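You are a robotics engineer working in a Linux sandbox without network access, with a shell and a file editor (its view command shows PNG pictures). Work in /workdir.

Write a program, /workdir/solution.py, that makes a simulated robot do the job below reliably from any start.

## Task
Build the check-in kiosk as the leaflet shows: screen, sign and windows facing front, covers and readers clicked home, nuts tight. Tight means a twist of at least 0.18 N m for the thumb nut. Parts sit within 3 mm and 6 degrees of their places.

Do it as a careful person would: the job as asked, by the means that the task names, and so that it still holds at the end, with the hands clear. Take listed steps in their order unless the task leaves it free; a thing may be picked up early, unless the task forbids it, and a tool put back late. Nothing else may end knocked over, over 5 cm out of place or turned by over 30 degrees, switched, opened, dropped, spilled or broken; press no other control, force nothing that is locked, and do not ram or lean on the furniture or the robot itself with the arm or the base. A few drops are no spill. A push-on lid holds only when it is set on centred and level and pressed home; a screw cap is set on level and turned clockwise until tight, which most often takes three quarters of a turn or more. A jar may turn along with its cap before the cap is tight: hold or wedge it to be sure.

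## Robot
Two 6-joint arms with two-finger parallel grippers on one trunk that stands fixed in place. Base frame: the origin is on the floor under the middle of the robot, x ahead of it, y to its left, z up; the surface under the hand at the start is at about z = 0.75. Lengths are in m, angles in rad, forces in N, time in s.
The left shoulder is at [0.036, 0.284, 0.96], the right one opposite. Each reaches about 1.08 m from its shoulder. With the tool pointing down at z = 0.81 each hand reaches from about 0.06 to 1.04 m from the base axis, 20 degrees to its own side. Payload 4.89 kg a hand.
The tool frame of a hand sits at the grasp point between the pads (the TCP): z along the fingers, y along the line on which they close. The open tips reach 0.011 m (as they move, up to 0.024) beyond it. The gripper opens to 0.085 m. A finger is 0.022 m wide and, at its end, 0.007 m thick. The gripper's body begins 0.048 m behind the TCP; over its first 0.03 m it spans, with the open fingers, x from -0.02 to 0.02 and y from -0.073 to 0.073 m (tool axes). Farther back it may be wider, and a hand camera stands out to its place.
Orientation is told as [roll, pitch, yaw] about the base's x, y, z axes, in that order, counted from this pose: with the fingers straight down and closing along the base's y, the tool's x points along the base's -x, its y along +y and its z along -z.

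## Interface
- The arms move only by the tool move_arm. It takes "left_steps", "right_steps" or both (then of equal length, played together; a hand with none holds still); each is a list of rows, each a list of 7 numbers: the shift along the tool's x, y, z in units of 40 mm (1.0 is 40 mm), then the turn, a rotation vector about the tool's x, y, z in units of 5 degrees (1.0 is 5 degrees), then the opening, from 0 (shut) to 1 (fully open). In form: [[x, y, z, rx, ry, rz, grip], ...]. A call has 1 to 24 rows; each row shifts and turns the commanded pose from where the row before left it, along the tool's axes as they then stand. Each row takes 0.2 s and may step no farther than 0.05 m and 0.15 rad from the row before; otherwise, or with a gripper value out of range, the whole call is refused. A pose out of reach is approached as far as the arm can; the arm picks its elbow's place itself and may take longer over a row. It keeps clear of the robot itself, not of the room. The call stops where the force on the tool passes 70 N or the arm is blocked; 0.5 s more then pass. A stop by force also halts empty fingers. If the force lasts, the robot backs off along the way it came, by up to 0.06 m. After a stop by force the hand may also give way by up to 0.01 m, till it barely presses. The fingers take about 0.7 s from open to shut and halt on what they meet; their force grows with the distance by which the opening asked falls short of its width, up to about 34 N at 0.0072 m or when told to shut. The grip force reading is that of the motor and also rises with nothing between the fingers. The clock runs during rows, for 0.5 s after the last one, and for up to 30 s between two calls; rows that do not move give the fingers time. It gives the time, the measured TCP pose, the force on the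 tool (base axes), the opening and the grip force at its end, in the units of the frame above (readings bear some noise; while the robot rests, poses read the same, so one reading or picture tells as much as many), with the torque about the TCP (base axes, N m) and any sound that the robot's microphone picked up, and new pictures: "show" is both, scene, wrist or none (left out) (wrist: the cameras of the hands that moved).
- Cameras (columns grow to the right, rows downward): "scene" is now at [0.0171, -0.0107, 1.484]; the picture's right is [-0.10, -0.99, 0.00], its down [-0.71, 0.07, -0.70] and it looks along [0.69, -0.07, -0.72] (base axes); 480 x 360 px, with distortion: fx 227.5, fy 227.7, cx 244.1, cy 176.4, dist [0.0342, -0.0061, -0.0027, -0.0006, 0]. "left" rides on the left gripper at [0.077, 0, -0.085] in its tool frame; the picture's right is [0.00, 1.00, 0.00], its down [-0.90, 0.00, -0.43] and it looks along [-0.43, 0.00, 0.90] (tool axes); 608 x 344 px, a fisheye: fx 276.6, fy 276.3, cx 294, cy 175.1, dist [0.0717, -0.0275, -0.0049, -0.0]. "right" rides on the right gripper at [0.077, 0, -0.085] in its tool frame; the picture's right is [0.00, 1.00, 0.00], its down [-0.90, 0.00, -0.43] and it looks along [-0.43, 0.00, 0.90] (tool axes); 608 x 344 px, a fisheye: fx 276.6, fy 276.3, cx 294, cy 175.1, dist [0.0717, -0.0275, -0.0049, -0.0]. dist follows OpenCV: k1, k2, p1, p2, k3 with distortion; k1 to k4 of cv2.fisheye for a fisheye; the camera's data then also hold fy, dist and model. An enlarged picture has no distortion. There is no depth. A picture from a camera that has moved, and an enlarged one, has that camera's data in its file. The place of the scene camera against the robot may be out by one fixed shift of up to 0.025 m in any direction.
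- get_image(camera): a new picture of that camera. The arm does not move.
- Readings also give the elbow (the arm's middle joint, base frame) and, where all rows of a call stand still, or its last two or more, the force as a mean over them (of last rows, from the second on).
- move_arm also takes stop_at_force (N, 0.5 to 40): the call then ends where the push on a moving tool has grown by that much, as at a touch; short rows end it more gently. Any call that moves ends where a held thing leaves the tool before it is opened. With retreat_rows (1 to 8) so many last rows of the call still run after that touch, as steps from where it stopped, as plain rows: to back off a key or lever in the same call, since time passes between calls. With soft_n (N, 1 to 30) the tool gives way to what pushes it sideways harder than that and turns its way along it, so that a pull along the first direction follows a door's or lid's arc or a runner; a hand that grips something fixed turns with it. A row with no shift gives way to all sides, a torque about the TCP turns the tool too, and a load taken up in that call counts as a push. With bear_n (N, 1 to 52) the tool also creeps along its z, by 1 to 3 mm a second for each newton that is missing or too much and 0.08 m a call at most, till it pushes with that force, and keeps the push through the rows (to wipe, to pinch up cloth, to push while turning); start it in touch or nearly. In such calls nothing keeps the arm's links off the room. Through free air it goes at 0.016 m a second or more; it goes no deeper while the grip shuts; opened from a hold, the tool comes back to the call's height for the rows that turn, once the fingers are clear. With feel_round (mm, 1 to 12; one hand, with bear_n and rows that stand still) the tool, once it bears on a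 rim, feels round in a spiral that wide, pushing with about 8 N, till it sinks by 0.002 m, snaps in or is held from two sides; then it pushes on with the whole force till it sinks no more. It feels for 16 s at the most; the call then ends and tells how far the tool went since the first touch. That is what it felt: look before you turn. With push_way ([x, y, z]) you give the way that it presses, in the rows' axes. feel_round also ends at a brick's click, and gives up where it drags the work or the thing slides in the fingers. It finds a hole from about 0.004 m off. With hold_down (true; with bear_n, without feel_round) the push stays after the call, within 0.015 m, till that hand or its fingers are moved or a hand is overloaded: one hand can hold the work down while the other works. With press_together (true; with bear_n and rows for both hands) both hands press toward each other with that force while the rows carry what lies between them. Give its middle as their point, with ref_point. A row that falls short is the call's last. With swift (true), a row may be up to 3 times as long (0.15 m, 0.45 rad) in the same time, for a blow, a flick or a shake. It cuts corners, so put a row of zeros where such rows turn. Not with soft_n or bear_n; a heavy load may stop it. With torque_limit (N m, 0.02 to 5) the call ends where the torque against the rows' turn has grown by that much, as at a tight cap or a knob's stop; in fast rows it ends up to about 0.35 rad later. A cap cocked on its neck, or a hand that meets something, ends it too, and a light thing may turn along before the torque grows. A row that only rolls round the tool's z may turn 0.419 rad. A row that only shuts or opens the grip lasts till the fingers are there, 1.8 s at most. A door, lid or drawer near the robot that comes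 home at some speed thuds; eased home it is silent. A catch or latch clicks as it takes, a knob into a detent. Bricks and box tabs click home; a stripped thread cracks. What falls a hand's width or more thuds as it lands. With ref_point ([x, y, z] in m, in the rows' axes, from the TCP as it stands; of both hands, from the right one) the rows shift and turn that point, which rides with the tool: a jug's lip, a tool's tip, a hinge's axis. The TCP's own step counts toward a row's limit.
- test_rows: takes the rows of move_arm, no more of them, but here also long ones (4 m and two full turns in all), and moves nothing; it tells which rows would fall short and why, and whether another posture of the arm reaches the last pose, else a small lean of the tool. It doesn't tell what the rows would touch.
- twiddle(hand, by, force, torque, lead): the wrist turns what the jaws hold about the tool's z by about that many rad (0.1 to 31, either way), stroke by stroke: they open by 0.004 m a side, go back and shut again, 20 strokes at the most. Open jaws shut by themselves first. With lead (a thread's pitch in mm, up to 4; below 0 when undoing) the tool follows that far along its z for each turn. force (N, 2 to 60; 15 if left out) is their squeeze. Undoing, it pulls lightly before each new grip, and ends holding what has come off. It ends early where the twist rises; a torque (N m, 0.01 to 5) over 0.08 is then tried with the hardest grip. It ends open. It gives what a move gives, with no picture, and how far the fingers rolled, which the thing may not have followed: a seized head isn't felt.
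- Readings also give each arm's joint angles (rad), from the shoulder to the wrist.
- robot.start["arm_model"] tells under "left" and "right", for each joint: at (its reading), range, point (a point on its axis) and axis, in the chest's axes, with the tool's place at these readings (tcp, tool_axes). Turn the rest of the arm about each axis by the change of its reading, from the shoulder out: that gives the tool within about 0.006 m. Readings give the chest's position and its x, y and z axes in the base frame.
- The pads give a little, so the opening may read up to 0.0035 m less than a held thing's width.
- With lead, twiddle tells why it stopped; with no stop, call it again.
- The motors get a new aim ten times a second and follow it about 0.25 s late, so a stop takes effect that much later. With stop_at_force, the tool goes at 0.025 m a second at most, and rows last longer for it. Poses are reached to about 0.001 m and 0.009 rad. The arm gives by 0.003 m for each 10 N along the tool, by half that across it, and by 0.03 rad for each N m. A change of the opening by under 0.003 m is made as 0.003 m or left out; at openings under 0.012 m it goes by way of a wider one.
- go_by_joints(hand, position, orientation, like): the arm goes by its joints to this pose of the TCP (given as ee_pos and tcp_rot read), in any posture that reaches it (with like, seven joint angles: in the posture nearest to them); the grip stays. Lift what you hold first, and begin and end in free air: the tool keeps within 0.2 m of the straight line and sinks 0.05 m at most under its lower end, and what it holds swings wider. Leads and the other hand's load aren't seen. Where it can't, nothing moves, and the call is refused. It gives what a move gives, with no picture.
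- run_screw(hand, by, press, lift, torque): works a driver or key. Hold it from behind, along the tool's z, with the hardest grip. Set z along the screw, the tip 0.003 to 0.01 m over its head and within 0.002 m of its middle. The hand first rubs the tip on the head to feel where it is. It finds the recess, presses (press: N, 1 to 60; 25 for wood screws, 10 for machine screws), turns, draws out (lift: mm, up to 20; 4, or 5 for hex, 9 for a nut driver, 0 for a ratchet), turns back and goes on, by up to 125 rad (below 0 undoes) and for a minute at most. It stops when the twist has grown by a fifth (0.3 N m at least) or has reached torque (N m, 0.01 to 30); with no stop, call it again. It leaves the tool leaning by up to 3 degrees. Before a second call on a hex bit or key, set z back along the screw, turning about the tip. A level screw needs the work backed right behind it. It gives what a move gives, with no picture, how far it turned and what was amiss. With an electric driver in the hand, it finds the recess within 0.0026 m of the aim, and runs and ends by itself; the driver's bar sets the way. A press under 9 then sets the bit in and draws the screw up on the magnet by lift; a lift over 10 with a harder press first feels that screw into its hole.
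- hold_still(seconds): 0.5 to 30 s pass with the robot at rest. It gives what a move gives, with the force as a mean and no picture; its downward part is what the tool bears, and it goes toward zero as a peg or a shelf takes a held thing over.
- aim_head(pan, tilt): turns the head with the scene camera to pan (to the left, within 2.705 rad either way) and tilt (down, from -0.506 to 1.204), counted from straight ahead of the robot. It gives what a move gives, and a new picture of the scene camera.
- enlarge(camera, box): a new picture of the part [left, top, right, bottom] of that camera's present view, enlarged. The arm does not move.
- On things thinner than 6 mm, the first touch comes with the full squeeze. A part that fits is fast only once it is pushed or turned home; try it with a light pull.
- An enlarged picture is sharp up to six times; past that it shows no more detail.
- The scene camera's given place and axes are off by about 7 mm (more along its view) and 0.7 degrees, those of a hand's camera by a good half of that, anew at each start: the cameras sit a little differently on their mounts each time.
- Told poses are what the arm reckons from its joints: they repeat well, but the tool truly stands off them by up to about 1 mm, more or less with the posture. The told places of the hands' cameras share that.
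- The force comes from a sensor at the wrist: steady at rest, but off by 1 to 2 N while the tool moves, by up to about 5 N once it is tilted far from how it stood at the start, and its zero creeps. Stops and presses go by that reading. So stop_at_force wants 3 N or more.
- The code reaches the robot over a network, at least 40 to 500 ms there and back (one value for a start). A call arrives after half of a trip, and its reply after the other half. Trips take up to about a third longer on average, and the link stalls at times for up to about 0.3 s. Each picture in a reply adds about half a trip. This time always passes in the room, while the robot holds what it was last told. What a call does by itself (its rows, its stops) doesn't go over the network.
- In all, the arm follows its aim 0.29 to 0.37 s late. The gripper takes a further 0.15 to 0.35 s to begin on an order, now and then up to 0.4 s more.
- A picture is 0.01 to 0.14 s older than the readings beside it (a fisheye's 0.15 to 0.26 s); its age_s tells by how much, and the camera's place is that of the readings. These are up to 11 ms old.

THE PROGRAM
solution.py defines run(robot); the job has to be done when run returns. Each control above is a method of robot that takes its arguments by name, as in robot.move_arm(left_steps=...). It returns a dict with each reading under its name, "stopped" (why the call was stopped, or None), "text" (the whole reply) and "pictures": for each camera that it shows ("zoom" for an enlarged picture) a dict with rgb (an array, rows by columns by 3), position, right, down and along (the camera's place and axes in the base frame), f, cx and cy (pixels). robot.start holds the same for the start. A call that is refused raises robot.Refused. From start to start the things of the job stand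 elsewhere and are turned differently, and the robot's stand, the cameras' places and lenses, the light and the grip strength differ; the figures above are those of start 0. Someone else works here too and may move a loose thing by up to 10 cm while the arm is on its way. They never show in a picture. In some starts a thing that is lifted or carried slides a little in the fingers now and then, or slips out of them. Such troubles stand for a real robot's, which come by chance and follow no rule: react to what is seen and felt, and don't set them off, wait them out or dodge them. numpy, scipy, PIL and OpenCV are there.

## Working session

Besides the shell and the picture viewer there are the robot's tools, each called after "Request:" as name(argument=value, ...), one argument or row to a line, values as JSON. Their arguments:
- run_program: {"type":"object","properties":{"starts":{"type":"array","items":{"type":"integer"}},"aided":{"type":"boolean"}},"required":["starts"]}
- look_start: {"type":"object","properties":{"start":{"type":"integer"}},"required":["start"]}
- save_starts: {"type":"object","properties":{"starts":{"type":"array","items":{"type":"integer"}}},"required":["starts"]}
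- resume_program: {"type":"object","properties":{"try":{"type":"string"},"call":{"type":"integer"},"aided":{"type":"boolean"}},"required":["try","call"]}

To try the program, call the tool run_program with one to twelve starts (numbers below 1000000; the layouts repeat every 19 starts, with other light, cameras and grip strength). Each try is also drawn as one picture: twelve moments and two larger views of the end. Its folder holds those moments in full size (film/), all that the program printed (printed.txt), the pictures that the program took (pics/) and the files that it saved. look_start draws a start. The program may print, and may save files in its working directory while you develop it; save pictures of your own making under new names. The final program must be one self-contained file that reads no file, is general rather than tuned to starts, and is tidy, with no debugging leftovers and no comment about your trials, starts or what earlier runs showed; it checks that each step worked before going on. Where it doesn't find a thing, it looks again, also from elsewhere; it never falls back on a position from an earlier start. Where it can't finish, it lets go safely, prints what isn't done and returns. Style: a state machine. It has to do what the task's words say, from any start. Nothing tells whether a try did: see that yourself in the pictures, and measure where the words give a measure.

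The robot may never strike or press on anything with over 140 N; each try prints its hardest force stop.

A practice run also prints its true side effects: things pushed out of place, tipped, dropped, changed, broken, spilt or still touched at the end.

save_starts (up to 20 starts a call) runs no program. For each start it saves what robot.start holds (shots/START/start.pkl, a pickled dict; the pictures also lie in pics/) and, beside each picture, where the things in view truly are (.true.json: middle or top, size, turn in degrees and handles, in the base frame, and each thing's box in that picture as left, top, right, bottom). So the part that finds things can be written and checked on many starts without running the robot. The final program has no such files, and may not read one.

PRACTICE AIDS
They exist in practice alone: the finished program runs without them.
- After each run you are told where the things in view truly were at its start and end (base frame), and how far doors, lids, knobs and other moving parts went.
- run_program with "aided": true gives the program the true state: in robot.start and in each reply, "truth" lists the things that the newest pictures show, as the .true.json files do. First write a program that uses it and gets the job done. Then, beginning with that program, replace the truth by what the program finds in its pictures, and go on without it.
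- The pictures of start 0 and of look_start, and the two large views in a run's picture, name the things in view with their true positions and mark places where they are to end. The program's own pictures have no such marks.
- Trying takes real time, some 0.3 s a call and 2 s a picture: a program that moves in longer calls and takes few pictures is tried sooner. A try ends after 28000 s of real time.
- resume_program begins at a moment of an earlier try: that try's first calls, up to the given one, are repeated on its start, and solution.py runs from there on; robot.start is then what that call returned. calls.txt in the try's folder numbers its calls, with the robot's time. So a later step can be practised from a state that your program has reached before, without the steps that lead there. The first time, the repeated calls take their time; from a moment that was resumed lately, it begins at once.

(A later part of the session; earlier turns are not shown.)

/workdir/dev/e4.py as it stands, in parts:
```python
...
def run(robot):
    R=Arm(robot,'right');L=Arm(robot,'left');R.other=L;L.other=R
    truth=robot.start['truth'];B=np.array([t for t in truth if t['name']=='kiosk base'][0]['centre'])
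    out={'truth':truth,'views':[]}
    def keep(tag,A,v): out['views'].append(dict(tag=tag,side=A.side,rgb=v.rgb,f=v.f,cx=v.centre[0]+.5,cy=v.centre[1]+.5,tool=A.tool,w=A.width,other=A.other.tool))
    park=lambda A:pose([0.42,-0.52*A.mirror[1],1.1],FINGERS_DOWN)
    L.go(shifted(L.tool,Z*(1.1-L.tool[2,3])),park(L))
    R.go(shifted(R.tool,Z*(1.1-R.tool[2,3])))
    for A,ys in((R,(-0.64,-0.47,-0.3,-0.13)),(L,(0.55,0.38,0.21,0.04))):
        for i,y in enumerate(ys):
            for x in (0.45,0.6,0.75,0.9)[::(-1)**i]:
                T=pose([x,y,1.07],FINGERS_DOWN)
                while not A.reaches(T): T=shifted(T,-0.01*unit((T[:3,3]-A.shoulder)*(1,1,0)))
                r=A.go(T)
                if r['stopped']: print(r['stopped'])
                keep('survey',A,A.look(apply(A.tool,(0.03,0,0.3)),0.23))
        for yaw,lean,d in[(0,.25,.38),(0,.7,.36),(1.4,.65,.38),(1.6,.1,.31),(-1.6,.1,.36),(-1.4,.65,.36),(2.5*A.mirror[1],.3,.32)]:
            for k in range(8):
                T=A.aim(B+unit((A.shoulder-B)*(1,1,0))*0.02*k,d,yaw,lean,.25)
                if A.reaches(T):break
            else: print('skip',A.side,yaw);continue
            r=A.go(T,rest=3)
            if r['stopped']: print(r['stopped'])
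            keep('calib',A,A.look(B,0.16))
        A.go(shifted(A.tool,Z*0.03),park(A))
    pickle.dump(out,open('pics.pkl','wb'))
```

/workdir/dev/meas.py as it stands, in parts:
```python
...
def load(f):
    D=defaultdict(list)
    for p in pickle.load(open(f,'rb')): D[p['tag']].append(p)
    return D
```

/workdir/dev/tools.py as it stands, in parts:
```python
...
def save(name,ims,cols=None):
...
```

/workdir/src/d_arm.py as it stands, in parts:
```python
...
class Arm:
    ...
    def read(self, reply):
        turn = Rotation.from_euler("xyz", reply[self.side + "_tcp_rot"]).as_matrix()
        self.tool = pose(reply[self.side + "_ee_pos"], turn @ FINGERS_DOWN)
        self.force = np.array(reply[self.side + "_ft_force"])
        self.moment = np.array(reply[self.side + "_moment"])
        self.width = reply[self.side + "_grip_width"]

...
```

View /workdir/v/a.png

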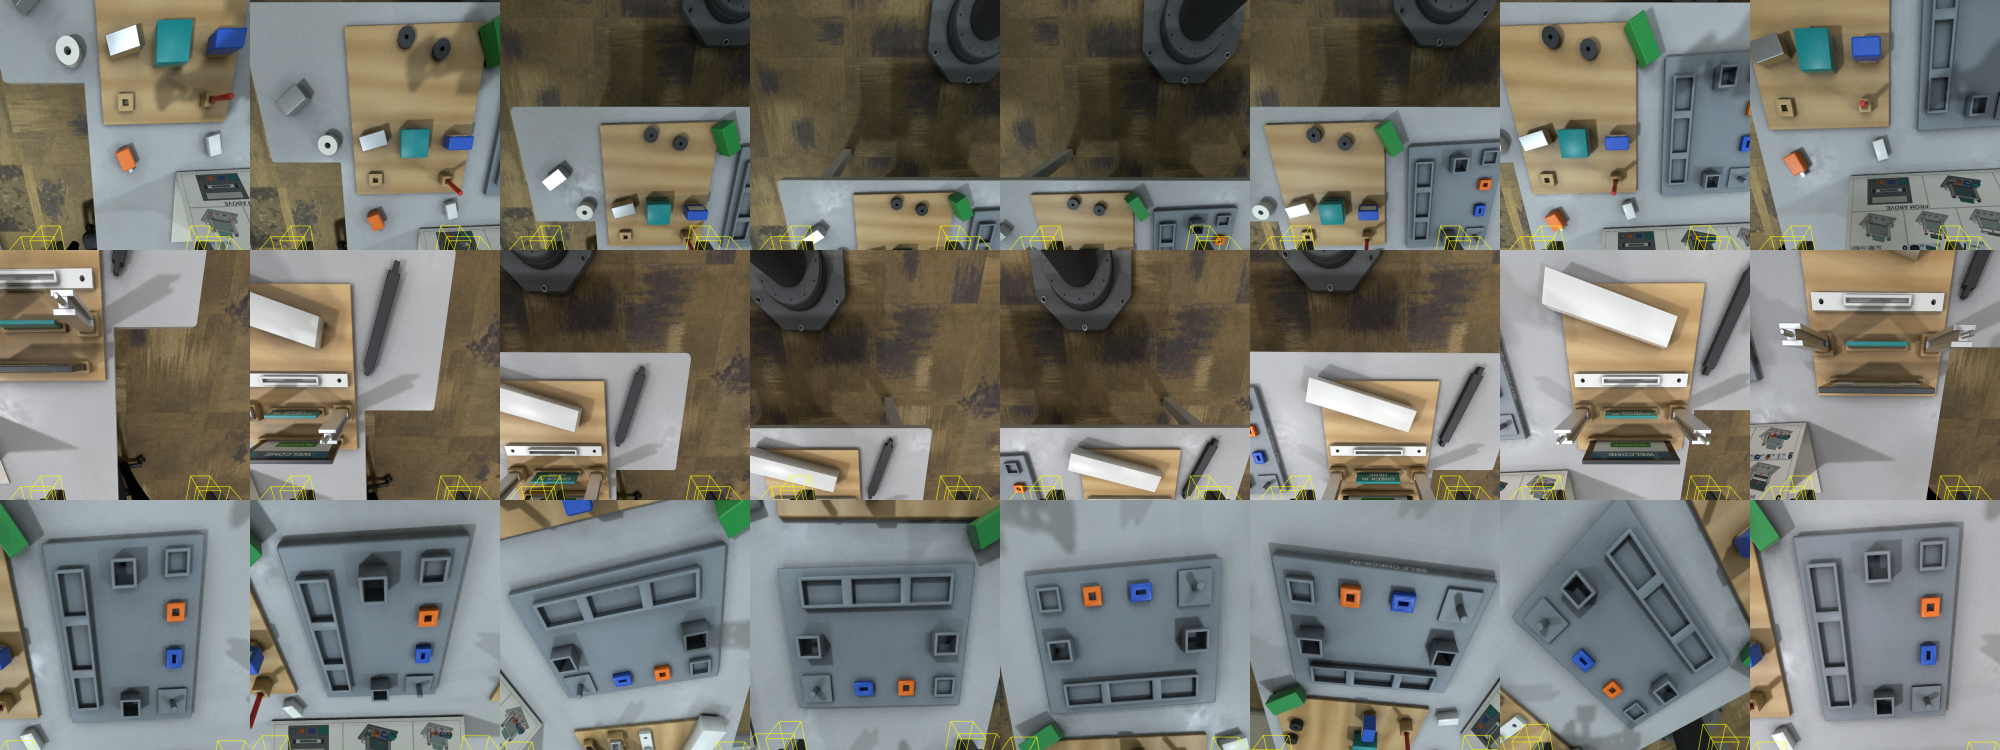

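```bash
cd /workdir && sed -i 's/(0.45,0.6,0.75,0.9)/(0.52,0.65,0.78,0.9)/' dev/e4.py && cat src/a_geom.py src/c_vision.py src/d_arm.py dev/e4.py > solution.py; rm -rf runs/007_start0
```

```text
(no output)
```

Request:
run_program(
  starts=[0,1,2,3,4,7,9,11,12,15,16,18],
  aided=true,
)

```text
start 0: the program ran to its end; ended at 133 s after 99 calls; force stops 0; side effects: none; picture: runs/008_start0/film.png
truly, at the start (base frame, m): kiosk base middle [0.702, -0.128, 0.772], turned -177.0 degrees; ballast block middle [0.645, -0.625, 0.765], turned -55.0 degrees; ballast block middle [0.714, -0.477, 0.774], turned 105.0 degrees; power pack middle [0.561, -0.276, 0.772], turned 31.0 degrees; frame post middle [0.765, 0.308, 0.845], turned -90.0 degrees; frame post middle [0.765, 0.116, 0.845], turned -90.0 degrees; tablet sill middle [0.612, 0.381, 0.758], turned 163.0 degrees; check-in tablet middle [0.83, 0.212, 0.811], turned -90.0 degrees; frame rail middle [0.703, 0.212, 0.769], turned -90.0 degrees; header sign middle [0.765, 0.212, 0.782], turned -90.0 degrees; label roll middle [0.724, -0.568, 0.764], turned 51.0 degrees; stylus holder middle [0.874, -0.294, 0.761], turned -165.0 degrees; stylus middle [0.794, -0.323, 0.806], turned -88.0 degrees; ballast cover middle [0.598, 0.179, 0.777], turned -107.0 degrees; thumb nut middle [0.571, -0.364, 0.766], turned -88.0 degrees; thumb nut middle [0.556, -0.424, 0.766], turned -116.0 degrees
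truly, at the end (base frame, m): kiosk base middle [0.702, -0.128, 0.772], turned -177.0 degrees; ballast block middle [0.645, -0.625, 0.765], turned -55.0 degrees; ballast block middle [0.714, -0.477, 0.774], turned 105.0 degrees; power pack middle [0.561, -0.276, 0.772], turned 31.0 degrees; frame post middle [0.765, 0.308, 0.845], turned -90.0 degrees; frame post middle [0.765, 0.116, 0.845], turned -90.0 degrees; tablet sill middle [0.612, 0.381, 0.758], turned 163.0 degrees; check-in tablet middle [0.83, 0.212, 0.811], turned -90.0 degrees; frame rail middle [0.703, 0.212, 0.769], turned -90.0 degrees; header sign middle [0.765, 0.212, 0.782], turned -90.0 degrees; label roll middle [0.724, -0.568, 0.764], turned 51.0 degrees; stylus holder middle [0.874, -0.294, 0.761], turned -165.0 degrees; stylus middle [0.794, -0.323, 0.806], turned -88.0 degrees; ballast cover middle [0.598, 0.179, 0.777], turned -107.0 degrees; thumb nut middle [0.571, -0.364, 0.766], turned -88.0 degrees; thumb nut middle [0.556, -0.424, 0.766], turned -116.0 degrees

start 1: the program ran to its end; ended at 159 s after 99 calls; force stops 0; side effects: none; picture: runs/008_start1/film.png
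truly, at the start (base frame, m): kiosk base middle [0.702, 0.069, 0.772], turned -95.0 degrees; ballast block middle [0.523, -0.026, 0.765], turned 16.0 degrees; ballast block middle [0.632, -0.41, 0.769], turned 46.0 degrees; power pack middle [0.478, -0.299, 0.765], turned 73.0 degrees; frame post middle [0.715, 0.458, 0.845], turned -90.0 degrees; frame post middle [0.715, 0.266, 0.845], turned -90.0 degrees; tablet sill middle [0.6, 0.362, 0.767], turned -90.0 degrees; check-in tablet middle [0.78, 0.362, 0.811], turned -90.0 degrees; frame rail middle [0.653, 0.362, 0.769], turned -90.0 degrees; header sign middle [0.715, 0.362, 0.782], turned -90.0 degrees; label roll middle [0.51, -0.101, 0.764], turned -46.0 degrees; stylus holder middle [0.72, -0.113, 0.77], turned -18.0 degrees; stylus middle [0.767, -0.187, 0.806], turned -90.0 degrees; ballast cover middle [0.535, 0.362, 0.777], turned -90.0 degrees; thumb nut middle [0.543, -0.222, 0.766], turned -90.0 degrees; thumb nut middle [0.543, -0.302, 0.766], turned -90.0 degrees
truly, at the end (base frame, m): kiosk base middle [0.702, 0.069, 0.772], turned -95.0 degrees; ballast block middle [0.523, -0.026, 0.765], turned 16.0 degrees; ballast block middle [0.632, -0.41, 0.769], turned 46.0 degrees; power pack middle [0.478, -0.299, 0.765], turned 73.0 degrees; frame post middle [0.715, 0.458, 0.845], turned -90.0 degrees; frame post middle [0.715, 0.266, 0.845], turned -90.0 degrees; tablet sill middle [0.6, 0.362, 0.767], turned -90.0 degrees; check-in tablet middle [0.78, 0.362, 0.811], turned -90.0 degrees; frame rail middle [0.653, 0.362, 0.769], turned -90.0 degrees; header sign middle [0.715, 0.362, 0.782], turned -90.0 degrees; label roll middle [0.51, -0.101, 0.764], turned -46.0 degrees; stylus holder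 middle [0.72, -0.113, 0.77], turned -18.0 degrees; stylus middle [0.767, -0.187, 0.806], turned -90.0 degrees; ballast cover middle [0.535, 0.362, 0.777], turned -90.0 degrees; thumb nut middle [0.543, -0.222, 0.766], turned -90.0 degrees; thumb nut middle [0.543, -0.302, 0.766], turned -90.0 degrees

start 2: the program ran to its end; ended at 160 s after 99 calls; force stops 0; side effects: none; picture: runs/008_start2/film.png
truly, at the start (base frame, m): kiosk base middle [0.74, -0.025, 0.772], turned 178.0 degrees; ballast block middle [0.595, -0.483, 0.765], turned -115.0 degrees; ballast block middle [0.557, -0.146, 0.765], turned -51.0 degrees; power pack middle [0.715, -0.52, 0.765], turned 134.0 degrees; frame post middle [0.763, 0.37, 0.845], turned -90.0 degrees; frame post middle [0.764, 0.179, 0.845], turned -90.0 degrees; tablet sill middle [0.648, 0.274, 0.767], turned -90.0 degrees; check-in tablet middle [0.828, 0.275, 0.811], turned -90.0 degrees; frame rail middle [0.702, 0.274, 0.769], turned -90.0 degrees; header sign middle [0.763, 0.275, 0.782], turned -90.0 degrees; label roll middle [0.645, -0.172, 0.764], turned 16.0 degrees; stylus holder middle [0.853, -0.275, 0.779], turned -123.0 degrees; stylus middle [0.817, -0.237, 0.806], turned -90.0 degrees; ballast cover middle [0.583, 0.274, 0.777], turned -90.0 degrees; thumb nut middle [0.593, -0.272, 0.766], turned -90.0 degrees; thumb nut middle [0.587, -0.346, 0.766], turned 77.0 degrees
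truly, at the end (base frame, m): kiosk base middle [0.74, -0.025, 0.772], turned 178.0 degrees; ballast block middle [0.595, -0.483, 0.765], turned -115.0 degrees; ballast block middle [0.557, -0.146, 0.765], turned -51.0 degrees; power pack middle [0.715, -0.52, 0.765], turned 134.0 degrees; frame post middle [0.763, 0.37, 0.845], turned -90.0 degrees; frame post middle [0.764, 0.179, 0.845], turned -90.0 degrees; tablet sill middle [0.648, 0.274, 0.767], turned -90.0 degrees; check-in tablet middle [0.828, 0.275, 0.811], turned -90.0 degrees; frame rail middle [0.702, 0.274, 0.769], turned -90.0 degrees; header sign middle [0.763, 0.275, 0.782], turned -90.0 degrees; label roll middle [0.645, -0.172, 0.764], turned 16.0 degrees; stylus holder middle [0.853, -0.275, 0.779], turned -123.0 degrees; stylus middle [0.817, -0.237, 0.806], turned -90.0 degrees; ballast cover middle [0.583, 0.274, 0.777], turned -90.0 degrees; thumb nut middle [0.593, -0.272, 0.766], turned -90.0 degrees; thumb nut middle [0.587, -0.346, 0.766], turned 77.0 degrees

start 3: the program ran to its end; ended at 141 s after 99 calls; force stops 0; side effects: none; picture: runs/008_start3/film.png
truly, at the start (base frame, m): kiosk base middle [0.742, -0.027, 0.772], turned -100.0 degrees; ballast block middle [0.632, -0.503, 0.765], turned -80.0 degrees; ballast block middle [0.739, -0.384, 0.774], turned -21.0 degrees; power pack middle [0.53, -0.223, 0.765], turned 84.0 degrees; frame post middle [0.765, 0.408, 0.845], turned -90.0 degrees; frame post middle [0.765, 0.216, 0.845], turned -90.0 degrees; tablet sill middle [0.524, 0.209, 0.758], turned 92.0 degrees; check-in tablet middle [0.83, 0.312, 0.811], turned -90.0 degrees; frame rail middle [0.703, 0.312, 0.769], turned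 -90.0 degrees; header sign middle [0.765, 0.312, 0.782], turned -90.0 degrees; label roll middle [0.576, -0.084, 0.764], turned 43.0 degrees; stylus holder middle [0.894, -0.375, 0.77], turned 157.0 degrees; stylus middle [0.817, -0.237, 0.806], turned -90.0 degrees; ballast cover middle [0.585, 0.312, 0.777], turned -90.0 degrees; thumb nut middle [0.61, -0.274, 0.766], turned -171.0 degrees; thumb nut middle [0.593, -0.352, 0.766], turned -90.0 degrees
truly, at the end (base frame, m): kiosk base middle [0.742, -0.027, 0.772], turned -100.0 degrees; ballast block middle [0.632, -0.503, 0.765], turned -80.0 degrees; ballast block middle [0.739, -0.384, 0.774], turned -21.0 degrees; power pack middle [0.53, -0.223, 0.765], turned 84.0 degrees; frame post middle [0.765, 0.408, 0.845], turned -90.0 degrees; frame post middle [0.765, 0.216, 0.845], turned -90.0 degrees; tablet sill middle [0.524, 0.209, 0.758], turned 92.0 degrees; check-in tablet middle [0.83, 0.312, 0.811], turned -90.0 degrees; frame rail middle [0.703, 0.312, 0.769], turned -90.0 degrees; header sign middle [0.765, 0.312, 0.782], turned -90.0 degrees; label roll middle [0.576, -0.084, 0.764], turned 43.0 degrees; stylus holder middle [0.894, -0.375, 0.77], turned 157.0 degrees; stylus middle [0.817, -0.237, 0.806], turned -90.0 degrees; ballast cover middle [0.585, 0.312, 0.777], turned -90.0 degrees; thumb nut middle [0.61, -0.274, 0.766], turned -171.0 degrees; thumb nut middle [0.593, -0.352, 0.766], turned -90.0 degrees

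start 4: the program ran to its end; ended at 133 s after 99 calls; force stops 0; side effects: none; picture: runs/008_start4/film.png
truly, at the start (base frame, m): kiosk base middle [0.723, -0.002, 0.772], turned 92.0 degrees; ballast block middle [0.562, -0.059, 0.765], turned -22.0 degrees; ballast block middle [0.762, -0.412, 0.774], turned -21.0 degrees; power pack middle [0.628, -0.415, 0.774], turned 135.0 degrees; frame post middle [0.765, 0.408, 0.845], turned -90.0 degrees; frame post middle [0.765, 0.216, 0.845], turned -90.0 degrees; tablet sill middle [0.65, 0.312, 0.767], turned -90.0 degrees; check-in tablet middle [0.83, 0.312, 0.811], turned -90.0 degrees; frame rail middle [0.703, 0.312, 0.769], turned -90.0 degrees; header sign middle [0.765, 0.312, 0.782], turned -90.0 degrees; label roll middle [0.543, -0.126, 0.764], turned -44.0 degrees; stylus holder middle [0.795, -0.352, 0.779], turned 35.0 degrees; stylus middle [0.817, -0.237, 0.806], turned -90.0 degrees; ballast cover middle [0.585, 0.312, 0.777], turned -90.0 degrees; thumb nut middle [0.577, -0.285, 0.766], turned -178.0 degrees; thumb nut middle [0.593, -0.352, 0.766], turned -90.0 degrees
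truly, at the end (base frame, m): kiosk base middle [0.723, -0.002, 0.772], turned 92.0 degrees; ballast block middle [0.562, -0.059, 0.765], turned -22.0 degrees; ballast block middle [0.762, -0.412, 0.774], turned -21.0 degrees; power pack middle [0.628, -0.415, 0.774], turned 135.0 degrees; frame post middle [0.765, 0.408, 0.845], turned -90.0 degrees; frame post middle [0.765, 0.216, 0.845], turned -90.0 degrees; tablet sill middle [0.65, 0.312, 0.767], turned -90.0 degrees; check-in tablet middle [0.83, 0.312, 0.811], turned -90.0 degrees; frame rail middle [0.703, 0.312, 0.769], turned -90.0 degrees; header sign middle [0.765, 0.312, 0.782], turned -90.0 degrees; label roll middle [0.543, -0.126, 0.764], turned -44.0 degrees; stylus holder middle [0.795, -0.352, 0.779], turned 35.0 degrees; stylus middle [0.817, -0.237, 0.806], turned -90.0 degrees; ballast cover middle [0.585, 0.312, 0.777], turned -90.0 degrees; thumb nut middle [0.577, -0.285, 0.766], turned -178.0 degrees; thumb nut middle [0.593, -0.352, 0.766], turned -90.0 degrees

start 7: the program ran to its end; ended at 135 s after 99 calls; force stops 0; side effects: none; picture: runs/008_start7/film.png
truly, at the start (base frame, m): kiosk base middle [0.612, -0.09, 0.772], turned -154.0 degrees; ballast block middle [0.431, -0.36, 0.77], turned 30.0 degrees; ballast block middle [0.615, -0.268, 0.765], turned 180.0 degrees; power pack middle [0.42, -0.522, 0.764], turned 81.0 degrees; frame post middle [0.67, 0.297, 0.845], turned -91.0 degrees; frame post middle [0.667, 0.106, 0.845], turned -91.0 degrees; tablet sill middle [0.554, 0.203, 0.767], turned -91.0 degrees; check-in tablet middle [0.734, 0.201, 0.811], turned -91.0 degrees; frame rail middle [0.607, 0.202, 0.769], turned -91.0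 degrees; header sign middle [0.669, 0.201, 0.782], turned -91.0 degrees; label roll middle [0.561, -0.59, 0.764], turned 88.0 degrees; stylus holder middle [0.714, -0.449, 0.779], turned -130.0 degrees; stylus middle [0.717, -0.337, 0.806], turned -90.0 degrees; ballast cover middle [0.489, 0.204, 0.777], turned -91.0 degrees; thumb nut middle [0.5, -0.385, 0.766], turned -136.0 degrees; thumb nut middle [0.513, -0.453, 0.766], turned -172.0 degrees
truly, at the end (base frame, m): kiosk base middle [0.612, -0.09, 0.772], turned -154.0 degrees; ballast block middle [0.431, -0.36, 0.77], turned 30.0 degrees; ballast block middle [0.615, -0.268, 0.765], turned 180.0 degrees; power pack middle [0.42, -0.522, 0.764], turned 81.0 degrees; frame post middle [0.67, 0.297, 0.845], turned -91.0 degrees; frame post middle [0.667, 0.106, 0.845], turned -91.0 degrees; tablet sill middle [0.554, 0.203, 0.767], turned -91.0 degrees; check-in tablet middle [0.734, 0.201, 0.811], turned -91.0 degrees; frame rail middle [0.607, 0.202, 0.769], turned -91.0 degrees; header sign middle [0.669, 0.201, 0.782], turned -91.0 degrees; label roll middle [0.561, -0.59, 0.764], turned 88.0 degrees; stylus holder middle [0.714, -0.449, 0.779], turned -130.0 degrees; stylus middle [0.717, -0.337, 0.806], turned -90.0 degrees; ballast cover middle [0.489, 0.204, 0.777], turned -91.0 degrees; thumb nut middle [0.5, -0.385, 0.766], turned -136.0 degrees; thumb nut middle [0.513, -0.453, 0.766], turned -172.0 degrees

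start 9: the program ran to its end; ended at 125 s after 97 calls; force stops 0; side effects: none; picture: runs/008_start9/film.png
truly, at the start (base frame, m): kiosk base middle [0.707, -0.161, 0.772], turned -102.0 degrees; ballast block middle [0.522, -0.152, 0.765], turned 51.0 degrees; ballast block middle [0.651, -0.665, 0.765], turned 15.0 degrees; power pack middle [0.476, -0.457, 0.765], turned 98.0 degrees; frame post middle [0.715, 0.258, 0.845], turned -90.0 degrees; frame post middle [0.715, 0.066, 0.845], turned -90.0 degrees; tablet sill middle [0.6, 0.162, 0.767], turned -90.0 degrees; check-in tablet middle [0.78, 0.162, 0.811], turned -90.0 degrees; frame rail middle [0.653, 0.162, 0.769], turned -90.0 degrees; header sign middle [0.715, 0.162, 0.782], turned -90.0 degrees; label roll middle [0.485, -0.376, 0.764], turned -107.0 degrees; stylus holder middle [0.786, -0.421, 0.779], turned -57.0 degrees; stylus middle [0.767, -0.387, 0.806], turned -90.0 degrees; ballast cover middle [0.535, 0.162, 0.777], turned -90.0 degrees; thumb nut middle [0.543, -0.422, 0.766], turned -90.0 degrees; thumb nut middle [0.543, -0.502, 0.766], turned -90.0 degrees
truly, at the end (base frame, m): kiosk base middle [0.707, -0.161, 0.772], turned -102.0 degrees; ballast block middle [0.522, -0.152, 0.765], turned 51.0 degrees; ballast block middle [0.651, -0.665, 0.765], turned 15.0 degrees; power pack middle [0.476, -0.457, 0.765], turned 98.0 degrees; frame post middle [0.715, 0.258, 0.845], turned -90.0 degrees; frame post middle [0.715, 0.066, 0.845], turned -90.0 degrees; tablet sill middle [0.6, 0.162, 0.767], turned -90.0 degrees; check-in tablet middle [0.78, 0.162, 0.811], turned -90.0 degrees; frame rail middle [0.653, 0.162, 0.769], turned -90.0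 degrees; header sign middle [0.715, 0.162, 0.782], turned -90.0 degrees; label roll middle [0.485, -0.376, 0.764], turned -107.0 degrees; stylus holder middle [0.786, -0.421, 0.779], turned -57.0 degrees; stylus middle [0.767, -0.387, 0.806], turned -90.0 degrees; ballast cover middle [0.535, 0.162, 0.777], turned -90.0 degrees; thumb nut middle [0.543, -0.422, 0.766], turned -90.0 degrees; thumb nut middle [0.543, -0.502, 0.766], turned -90.0 degrees
skip left 1.4

start 11: the program ran to its end; ended at 157 s after 99 calls; force stops 0; side effects: none; picture: runs/008_start11/film.png
truly, at the start (base frame, m): kiosk base middle [0.678, -0.115, 0.772], turned 5.0 degrees; ballast block middle [0.512, -0.314, 0.774], turned 60.0 degrees; ballast block middle [0.578, -0.553, 0.765], turned 15.0 degrees; power pack middle [0.491, -0.526, 0.771], turned 2.0 degrees; frame post middle [0.715, 0.308, 0.845], turned -90.0 degrees; frame post middle [0.715, 0.116, 0.845], turned -90.0 degrees; tablet sill middle [0.6, 0.212, 0.767], turned -90.0 degrees; check-in tablet middle [0.78, 0.212, 0.811], turned -90.0 degrees; frame rail middle [0.653, 0.212, 0.769], turned -90.0 degrees; header sign middle [0.715, 0.212, 0.782], turned -90.0 degrees; label roll middle [0.61, -0.486, 0.773], turned -163.0 degrees; stylus holder middle [0.843, -0.479, 0.761], turned -18.0 degrees; stylus middle [0.767, -0.337, 0.806], turned -90.0 degrees; ballast cover middle [0.535, 0.212, 0.777], turned -90.0 degrees; thumb nut middle [0.543, -0.372, 0.766], turned -90.0 degrees; thumb nut middle [0.543, -0.452, 0.766], turned -90.0 degrees
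truly, at the end (base frame, m): kiosk base middle [0.678, -0.115, 0.772], turned 5.0 degrees; ballast block middle [0.512, -0.314, 0.774], turned 60.0 degrees; ballast block middle [0.578, -0.553, 0.765], turned 15.0 degrees; power pack middle [0.491, -0.526, 0.771], turned 2.0 degrees; frame post middle [0.715, 0.308, 0.845], turned -90.0 degrees; frame post middle [0.715, 0.116, 0.845], turned -90.0 degrees; tablet sill middle [0.6, 0.212, 0.767], turned -90.0 degrees; check-in tablet middle [0.78, 0.212, 0.811], turned -90.0 degrees; frame rail middle [0.653, 0.212, 0.769], turned -90.0 degrees; header sign middle [0.715, 0.212, 0.782], turned -90.0 degrees; label roll middle [0.61, -0.486, 0.773], turned -163.0 degrees; stylus holder middle [0.843, -0.479, 0.761], turned -18.0 degrees; stylus middle [0.767, -0.337, 0.806], turned -90.0 degrees; ballast cover middle [0.535, 0.212, 0.777], turned -90.0 degrees; thumb nut middle [0.543, -0.372, 0.766], turned -90.0 degrees; thumb nut middle [0.543, -0.452, 0.766], turned -90.0 degrees

start 12: the program ran to its end; ended at 150 s after 99 calls; force stops 0; side effects: none; picture: runs/008_start12/film.png
truly, at the start (base frame, m): kiosk base middle [0.756, 0.057, 0.772], turned 78.0 degrees; ballast block middle [0.518, -0.237, 0.764], turned -112.0 degrees; ballast block middle [0.651, -0.373, 0.774], turned 178.0 degrees; power pack middle [0.526, -0.155, 0.764], turned 101.0 degrees; frame post middle [0.765, 0.458, 0.845], turned -90.0 degrees; frame post middle [0.765, 0.266, 0.845], turned -90.0 degrees; tablet sill middle [0.628, 0.54, 0.758], turned -8.0 degrees; check-in tablet middle [0.83, 0.362, 0.811], turned -90.0 degrees; frame rail middle [0.703, 0.362, 0.769], turned -90.0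 degrees; header sign middle [0.765, 0.362, 0.782], turned -90.0 degrees; label roll middle [0.586, -0.441, 0.764], turned -28.0 degrees; stylus holder middle [0.831, -0.373, 0.779], turned 15.0 degrees; stylus middle [0.817, -0.187, 0.806], turned -90.0 degrees; ballast cover middle [0.585, 0.362, 0.777], turned -90.0 degrees; thumb nut middle [0.593, -0.222, 0.766], turned -90.0 degrees; thumb nut middle [0.593, -0.302, 0.766], turned -90.0 degrees
truly, at the end (base frame, m): kiosk base middle [0.756, 0.057, 0.772], turned 78.0 degrees; ballast block middle [0.518, -0.237, 0.764], turned -112.0 degrees; ballast block middle [0.651, -0.373, 0.774], turned 178.0 degrees; power pack middle [0.526, -0.155, 0.764], turned 101.0 degrees; frame post middle [0.765, 0.458, 0.845], turned -90.0 degrees; frame post middle [0.765, 0.266, 0.845], turned -90.0 degrees; tablet sill middle [0.628, 0.54, 0.758], turned -8.0 degrees; check-in tablet middle [0.83, 0.362, 0.811], turned -90.0 degrees; frame rail middle [0.703, 0.362, 0.769], turned -90.0 degrees; header sign middle [0.765, 0.362, 0.782], turned -90.0 degrees; label roll middle [0.586, -0.441, 0.764], turned -28.0 degrees; stylus holder middle [0.831, -0.373, 0.779], turned 15.0 degrees; stylus middle [0.817, -0.187, 0.806], turned -90.0 degrees; ballast cover middle [0.585, 0.362, 0.777], turned -90.0 degrees; thumb nut middle [0.593, -0.222, 0.766], turned -90.0 degrees; thumb nut middle [0.593, -0.302, 0.766], turned -90.0 degrees

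start 15: the program ran to its end; ended at 156 s after 97 calls; force stops 0; side effects: none; picture: runs/008_start15/film.png
truly, at the start (base frame, m): kiosk base middle [0.811, -0.116, 0.772], turned -90.0 degrees; ballast block middle [0.674, -0.236, 0.765], turned 83.0 degrees; ballast block middle [0.579, -0.463, 0.77], turned -17.0 degrees; power pack middle [0.672, -0.655, 0.765], turned -35.0 degrees; frame post middle [0.815, 0.258, 0.845], turned -90.0 degrees; frame post middle [0.815, 0.066, 0.845], turned -90.0 degrees; tablet sill middle [0.628, -0.099, 0.758], turned 63.0 degrees; check-in tablet middle [0.88, 0.162, 0.811], turned -90.0 degrees; frame rail middle [0.753, 0.162, 0.769], turned -90.0 degrees; header sign middle [0.815, 0.162, 0.782], turned -90.0 degrees; label roll middle [0.751, -0.612, 0.764], turned 17.0 degrees; stylus holder middle [0.896, -0.324, 0.779], turned 171.0 degrees; stylus middle [0.861, -0.341, 0.806], turned -88.0 degrees; ballast cover middle [0.635, 0.162, 0.777], turned -90.0 degrees; thumb nut middle [0.639, -0.383, 0.766], turned -88.0 degrees; thumb nut middle [0.641, -0.463, 0.766], turned -88.0 degrees
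truly, at the end (base frame, m): kiosk base middle [0.811, -0.116, 0.772], turned -90.0 degrees; ballast block middle [0.674, -0.236, 0.765], turned 83.0 degrees; ballast block middle [0.579, -0.463, 0.77], turned -17.0 degrees; power pack middle [0.672, -0.655, 0.765], turned -35.0 degrees; frame post middle [0.815, 0.258, 0.845], turned -90.0 degrees; frame post middle [0.815, 0.066, 0.845], turned -90.0 degrees; tablet sill middle [0.628, -0.099, 0.758], turned 63.0 degrees; check-in tablet middle [0.88, 0.162, 0.811], turned -90.0 degrees; frame rail middle [0.753, 0.162, 0.769], turned -90.0 degrees; header sign middle [0.815, 0.162, 0.782], turned -90.0 degrees; label roll middle [0.751, -0.612, 0.764], turned 17.0 degrees; stylus holder middle [0.896, -0.324, 0.779], turned 171.0 degrees; stylus middle [0.861, -0.341, 0.806], turned -88.0 degrees; ballast cover middle [0.635, 0.162, 0.777], turned -90.0 degrees; thumb nut middle [0.639, -0.383, 0.766], turned -88.0 degrees; thumb nut middle [0.641, -0.463, 0.766], turned -88.0 degrees
skip left 1.4

start 16: the program ran to its end; ended at 129 s after 99 calls; force stops 0; side effects: none; picture: runs/008_start16/film.png
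truly, at the start (base frame, m): kiosk base middle [0.745, -0.047, 0.772], turned -84.0 degrees; ballast block middle [0.723, -0.521, 0.764], turned -173.0 degrees; ballast block middle [0.572, -0.511, 0.769], turned 47.0 degrees; power pack middle [0.602, -0.253, 0.774], turned 70.0 degrees; frame post middle [0.765, 0.358, 0.845], turned -90.0 degrees; frame post middle [0.765, 0.166, 0.845], turned -90.0 degrees; tablet sill middle [0.654, 0.326, 0.767], turned -90.0 degrees; check-in tablet middle [0.83, 0.262, 0.811], turned -90.0 degrees; frame rail middle [0.703, 0.262, 0.769], turned -90.0 degrees; header sign middle [0.765, 0.262, 0.782], turned -90.0 degrees; label roll middle [0.654, -0.452, 0.773], turned 168.0 degrees; stylus holder middle [0.997, -0.439, 0.77], turned 138.0 degrees; stylus middle [0.817, -0.287, 0.806], turned -90.0 degrees; ballast cover middle [0.592, 0.228, 0.777], turned -91.0 degrees; thumb nut middle [0.604, -0.339, 0.766], turned 28.0 degrees; thumb nut middle [0.593, -0.402, 0.766], turned -90.0 degrees
truly, at the end (base frame, m): kiosk base middle [0.745, -0.047, 0.772], turned -84.0 degrees; ballast block middle [0.723, -0.521, 0.764], turned -173.0 degrees; ballast block middle [0.572, -0.511, 0.769], turned 47.0 degrees; power pack middle [0.602, -0.253, 0.774], turned 70.0 degrees; frame post middle [0.765, 0.358, 0.845], turned -90.0 degrees; frame post middle [0.765, 0.166, 0.845], turned -90.0 degrees; tablet sill middle [0.654, 0.326, 0.767], turned -90.0 degrees; check-in tablet middle [0.83, 0.262, 0.811], turned -90.0 degrees; frame rail middle [0.703, 0.262, 0.769], turned -90.0 degrees; header sign middle [0.765, 0.262, 0.782], turned -90.0 degrees; label roll middle [0.654, -0.452, 0.773], turned 168.0 degrees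; stylus holder middle [0.997, -0.439, 0.77], turned 138.0 degrees; stylus middle [0.817, -0.287, 0.806], turned -90.0 degrees; ballast cover middle [0.592, 0.228, 0.777], turned -91.0 degrees; thumb nut middle [0.604, -0.339, 0.766], turned 28.0 degrees; thumb nut middle [0.593, -0.402, 0.766], turned -90.0 degrees

start 18: the program ran to its end; ended at 152 s after 99 calls; force stops 0; side effects: none; picture: runs/008_start18/film.png
truly, at the start (base frame, m): kiosk base middle [0.582, -0.066, 0.772], turned 71.0 degrees; ballast block middle [0.408, -0.004, 0.765], turned 69.0 degrees; ballast block middle [0.49, -0.404, 0.774], turned -121.0 degrees; power pack middle [0.411, -0.503, 0.764], turned 15.0 degrees; frame post middle [0.615, 0.358, 0.845], turned -90.0 degrees; frame post middle [0.615, 0.166, 0.845], turned -90.0 degrees; tablet sill middle [0.5, 0.262, 0.767], turned -90.0 degrees; check-in tablet middle [0.68, 0.262, 0.811], turned -90.0 degrees; frame rail middle [0.553, 0.262, 0.769], turned -90.0 degrees; header sign middle [0.615, 0.262, 0.782], turned -90.0 degrees; label roll middle [0.556, -0.49, 0.77], turned -173.0 degrees; stylus holder middle [0.8, -0.392, 0.77], turned -139.0 degrees; stylus middle [0.657, -0.282, 0.806], turned -90.0 degrees; ballast cover middle [0.435, 0.262, 0.777], turned -90.0 degrees; thumb nut middle [0.433, -0.319, 0.766], turned -90.0 degrees; thumb nut middle [0.417, -0.401, 0.766], turned 173.0 degrees
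truly, at the end (base frame, m): kiosk base middle [0.582, -0.066, 0.772], turned 71.0 degrees; ballast block middle [0.408, -0.004, 0.765], turned 69.0 degrees; ballast block middle [0.49, -0.404, 0.774], turned -121.0 degrees; power pack middle [0.411, -0.503, 0.764], turned 15.0 degrees; frame post middle [0.615, 0.358, 0.845], turned -90.0 degrees; frame post middle [0.615, 0.166, 0.845], turned -90.0 degrees; tablet sill middle [0.5, 0.262, 0.767], turned -90.0 degrees; check-in tablet middle [0.68, 0.262, 0.811], turned -90.0 degrees; frame rail middle [0.553, 0.262, 0.769], turned -90.0 degrees; header sign middle [0.615, 0.262, 0.782], turned -90.0 degrees; label roll middle [0.556, -0.49, 0.77], turned -173.0 degrees; stylus holder middle [0.8, -0.392, 0.77], turned -139.0 degrees; stylus middle [0.657, -0.282, 0.806], turned -90.0 degrees; ballast cover middle [0.435, 0.262, 0.777], turned -90.0 degrees; thumb nut middle [0.433, -0.319, 0.766], turned -90.0 degrees; thumb nut middle [0.417, -0.401, 0.766], turned 173.0 degrees
```

```bash
cd /workdir
cat > /tmp/t.py <<'E'
exec(open('/workdir/dev/meas.py').read())
D=load('runs/005_start1/pics.pkl')
print({k:len(v) for k,v in D.items()})
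ims=[]
for t in D:
    if any(s in t for s in('orange','tablet','sign','teal','blue','holder')) and not t.startswith('b_'):
        ims+= [cv2.resize(np.clip(p['rgb']*1.3,0,255).astype('u1'),(300,300),interpolation=cv2.INTER_AREA) for p in D[t]]
save('a',ims,6)
E
python /tmp/t.py
```

```text
{'base': 7, 'b_holder': 7, 'b_orange': 7, 'b_blue': 7, 'b_spin': 7, 'b_post': 7, 'b_tray': 7, 'rboard': 6, 'blue': 6, 'teal': 6, 'nut': 6, 'holder': 6, 'stylus': 6, 'orange': 5, 'roll': 4, 'block': 4, 'lboard': 6, 'post': 6, 'postfoot': 6, 'sill': 6, 'rail': 6, 'sign': 6, 'lbase': 6, 'hand': 2}
```

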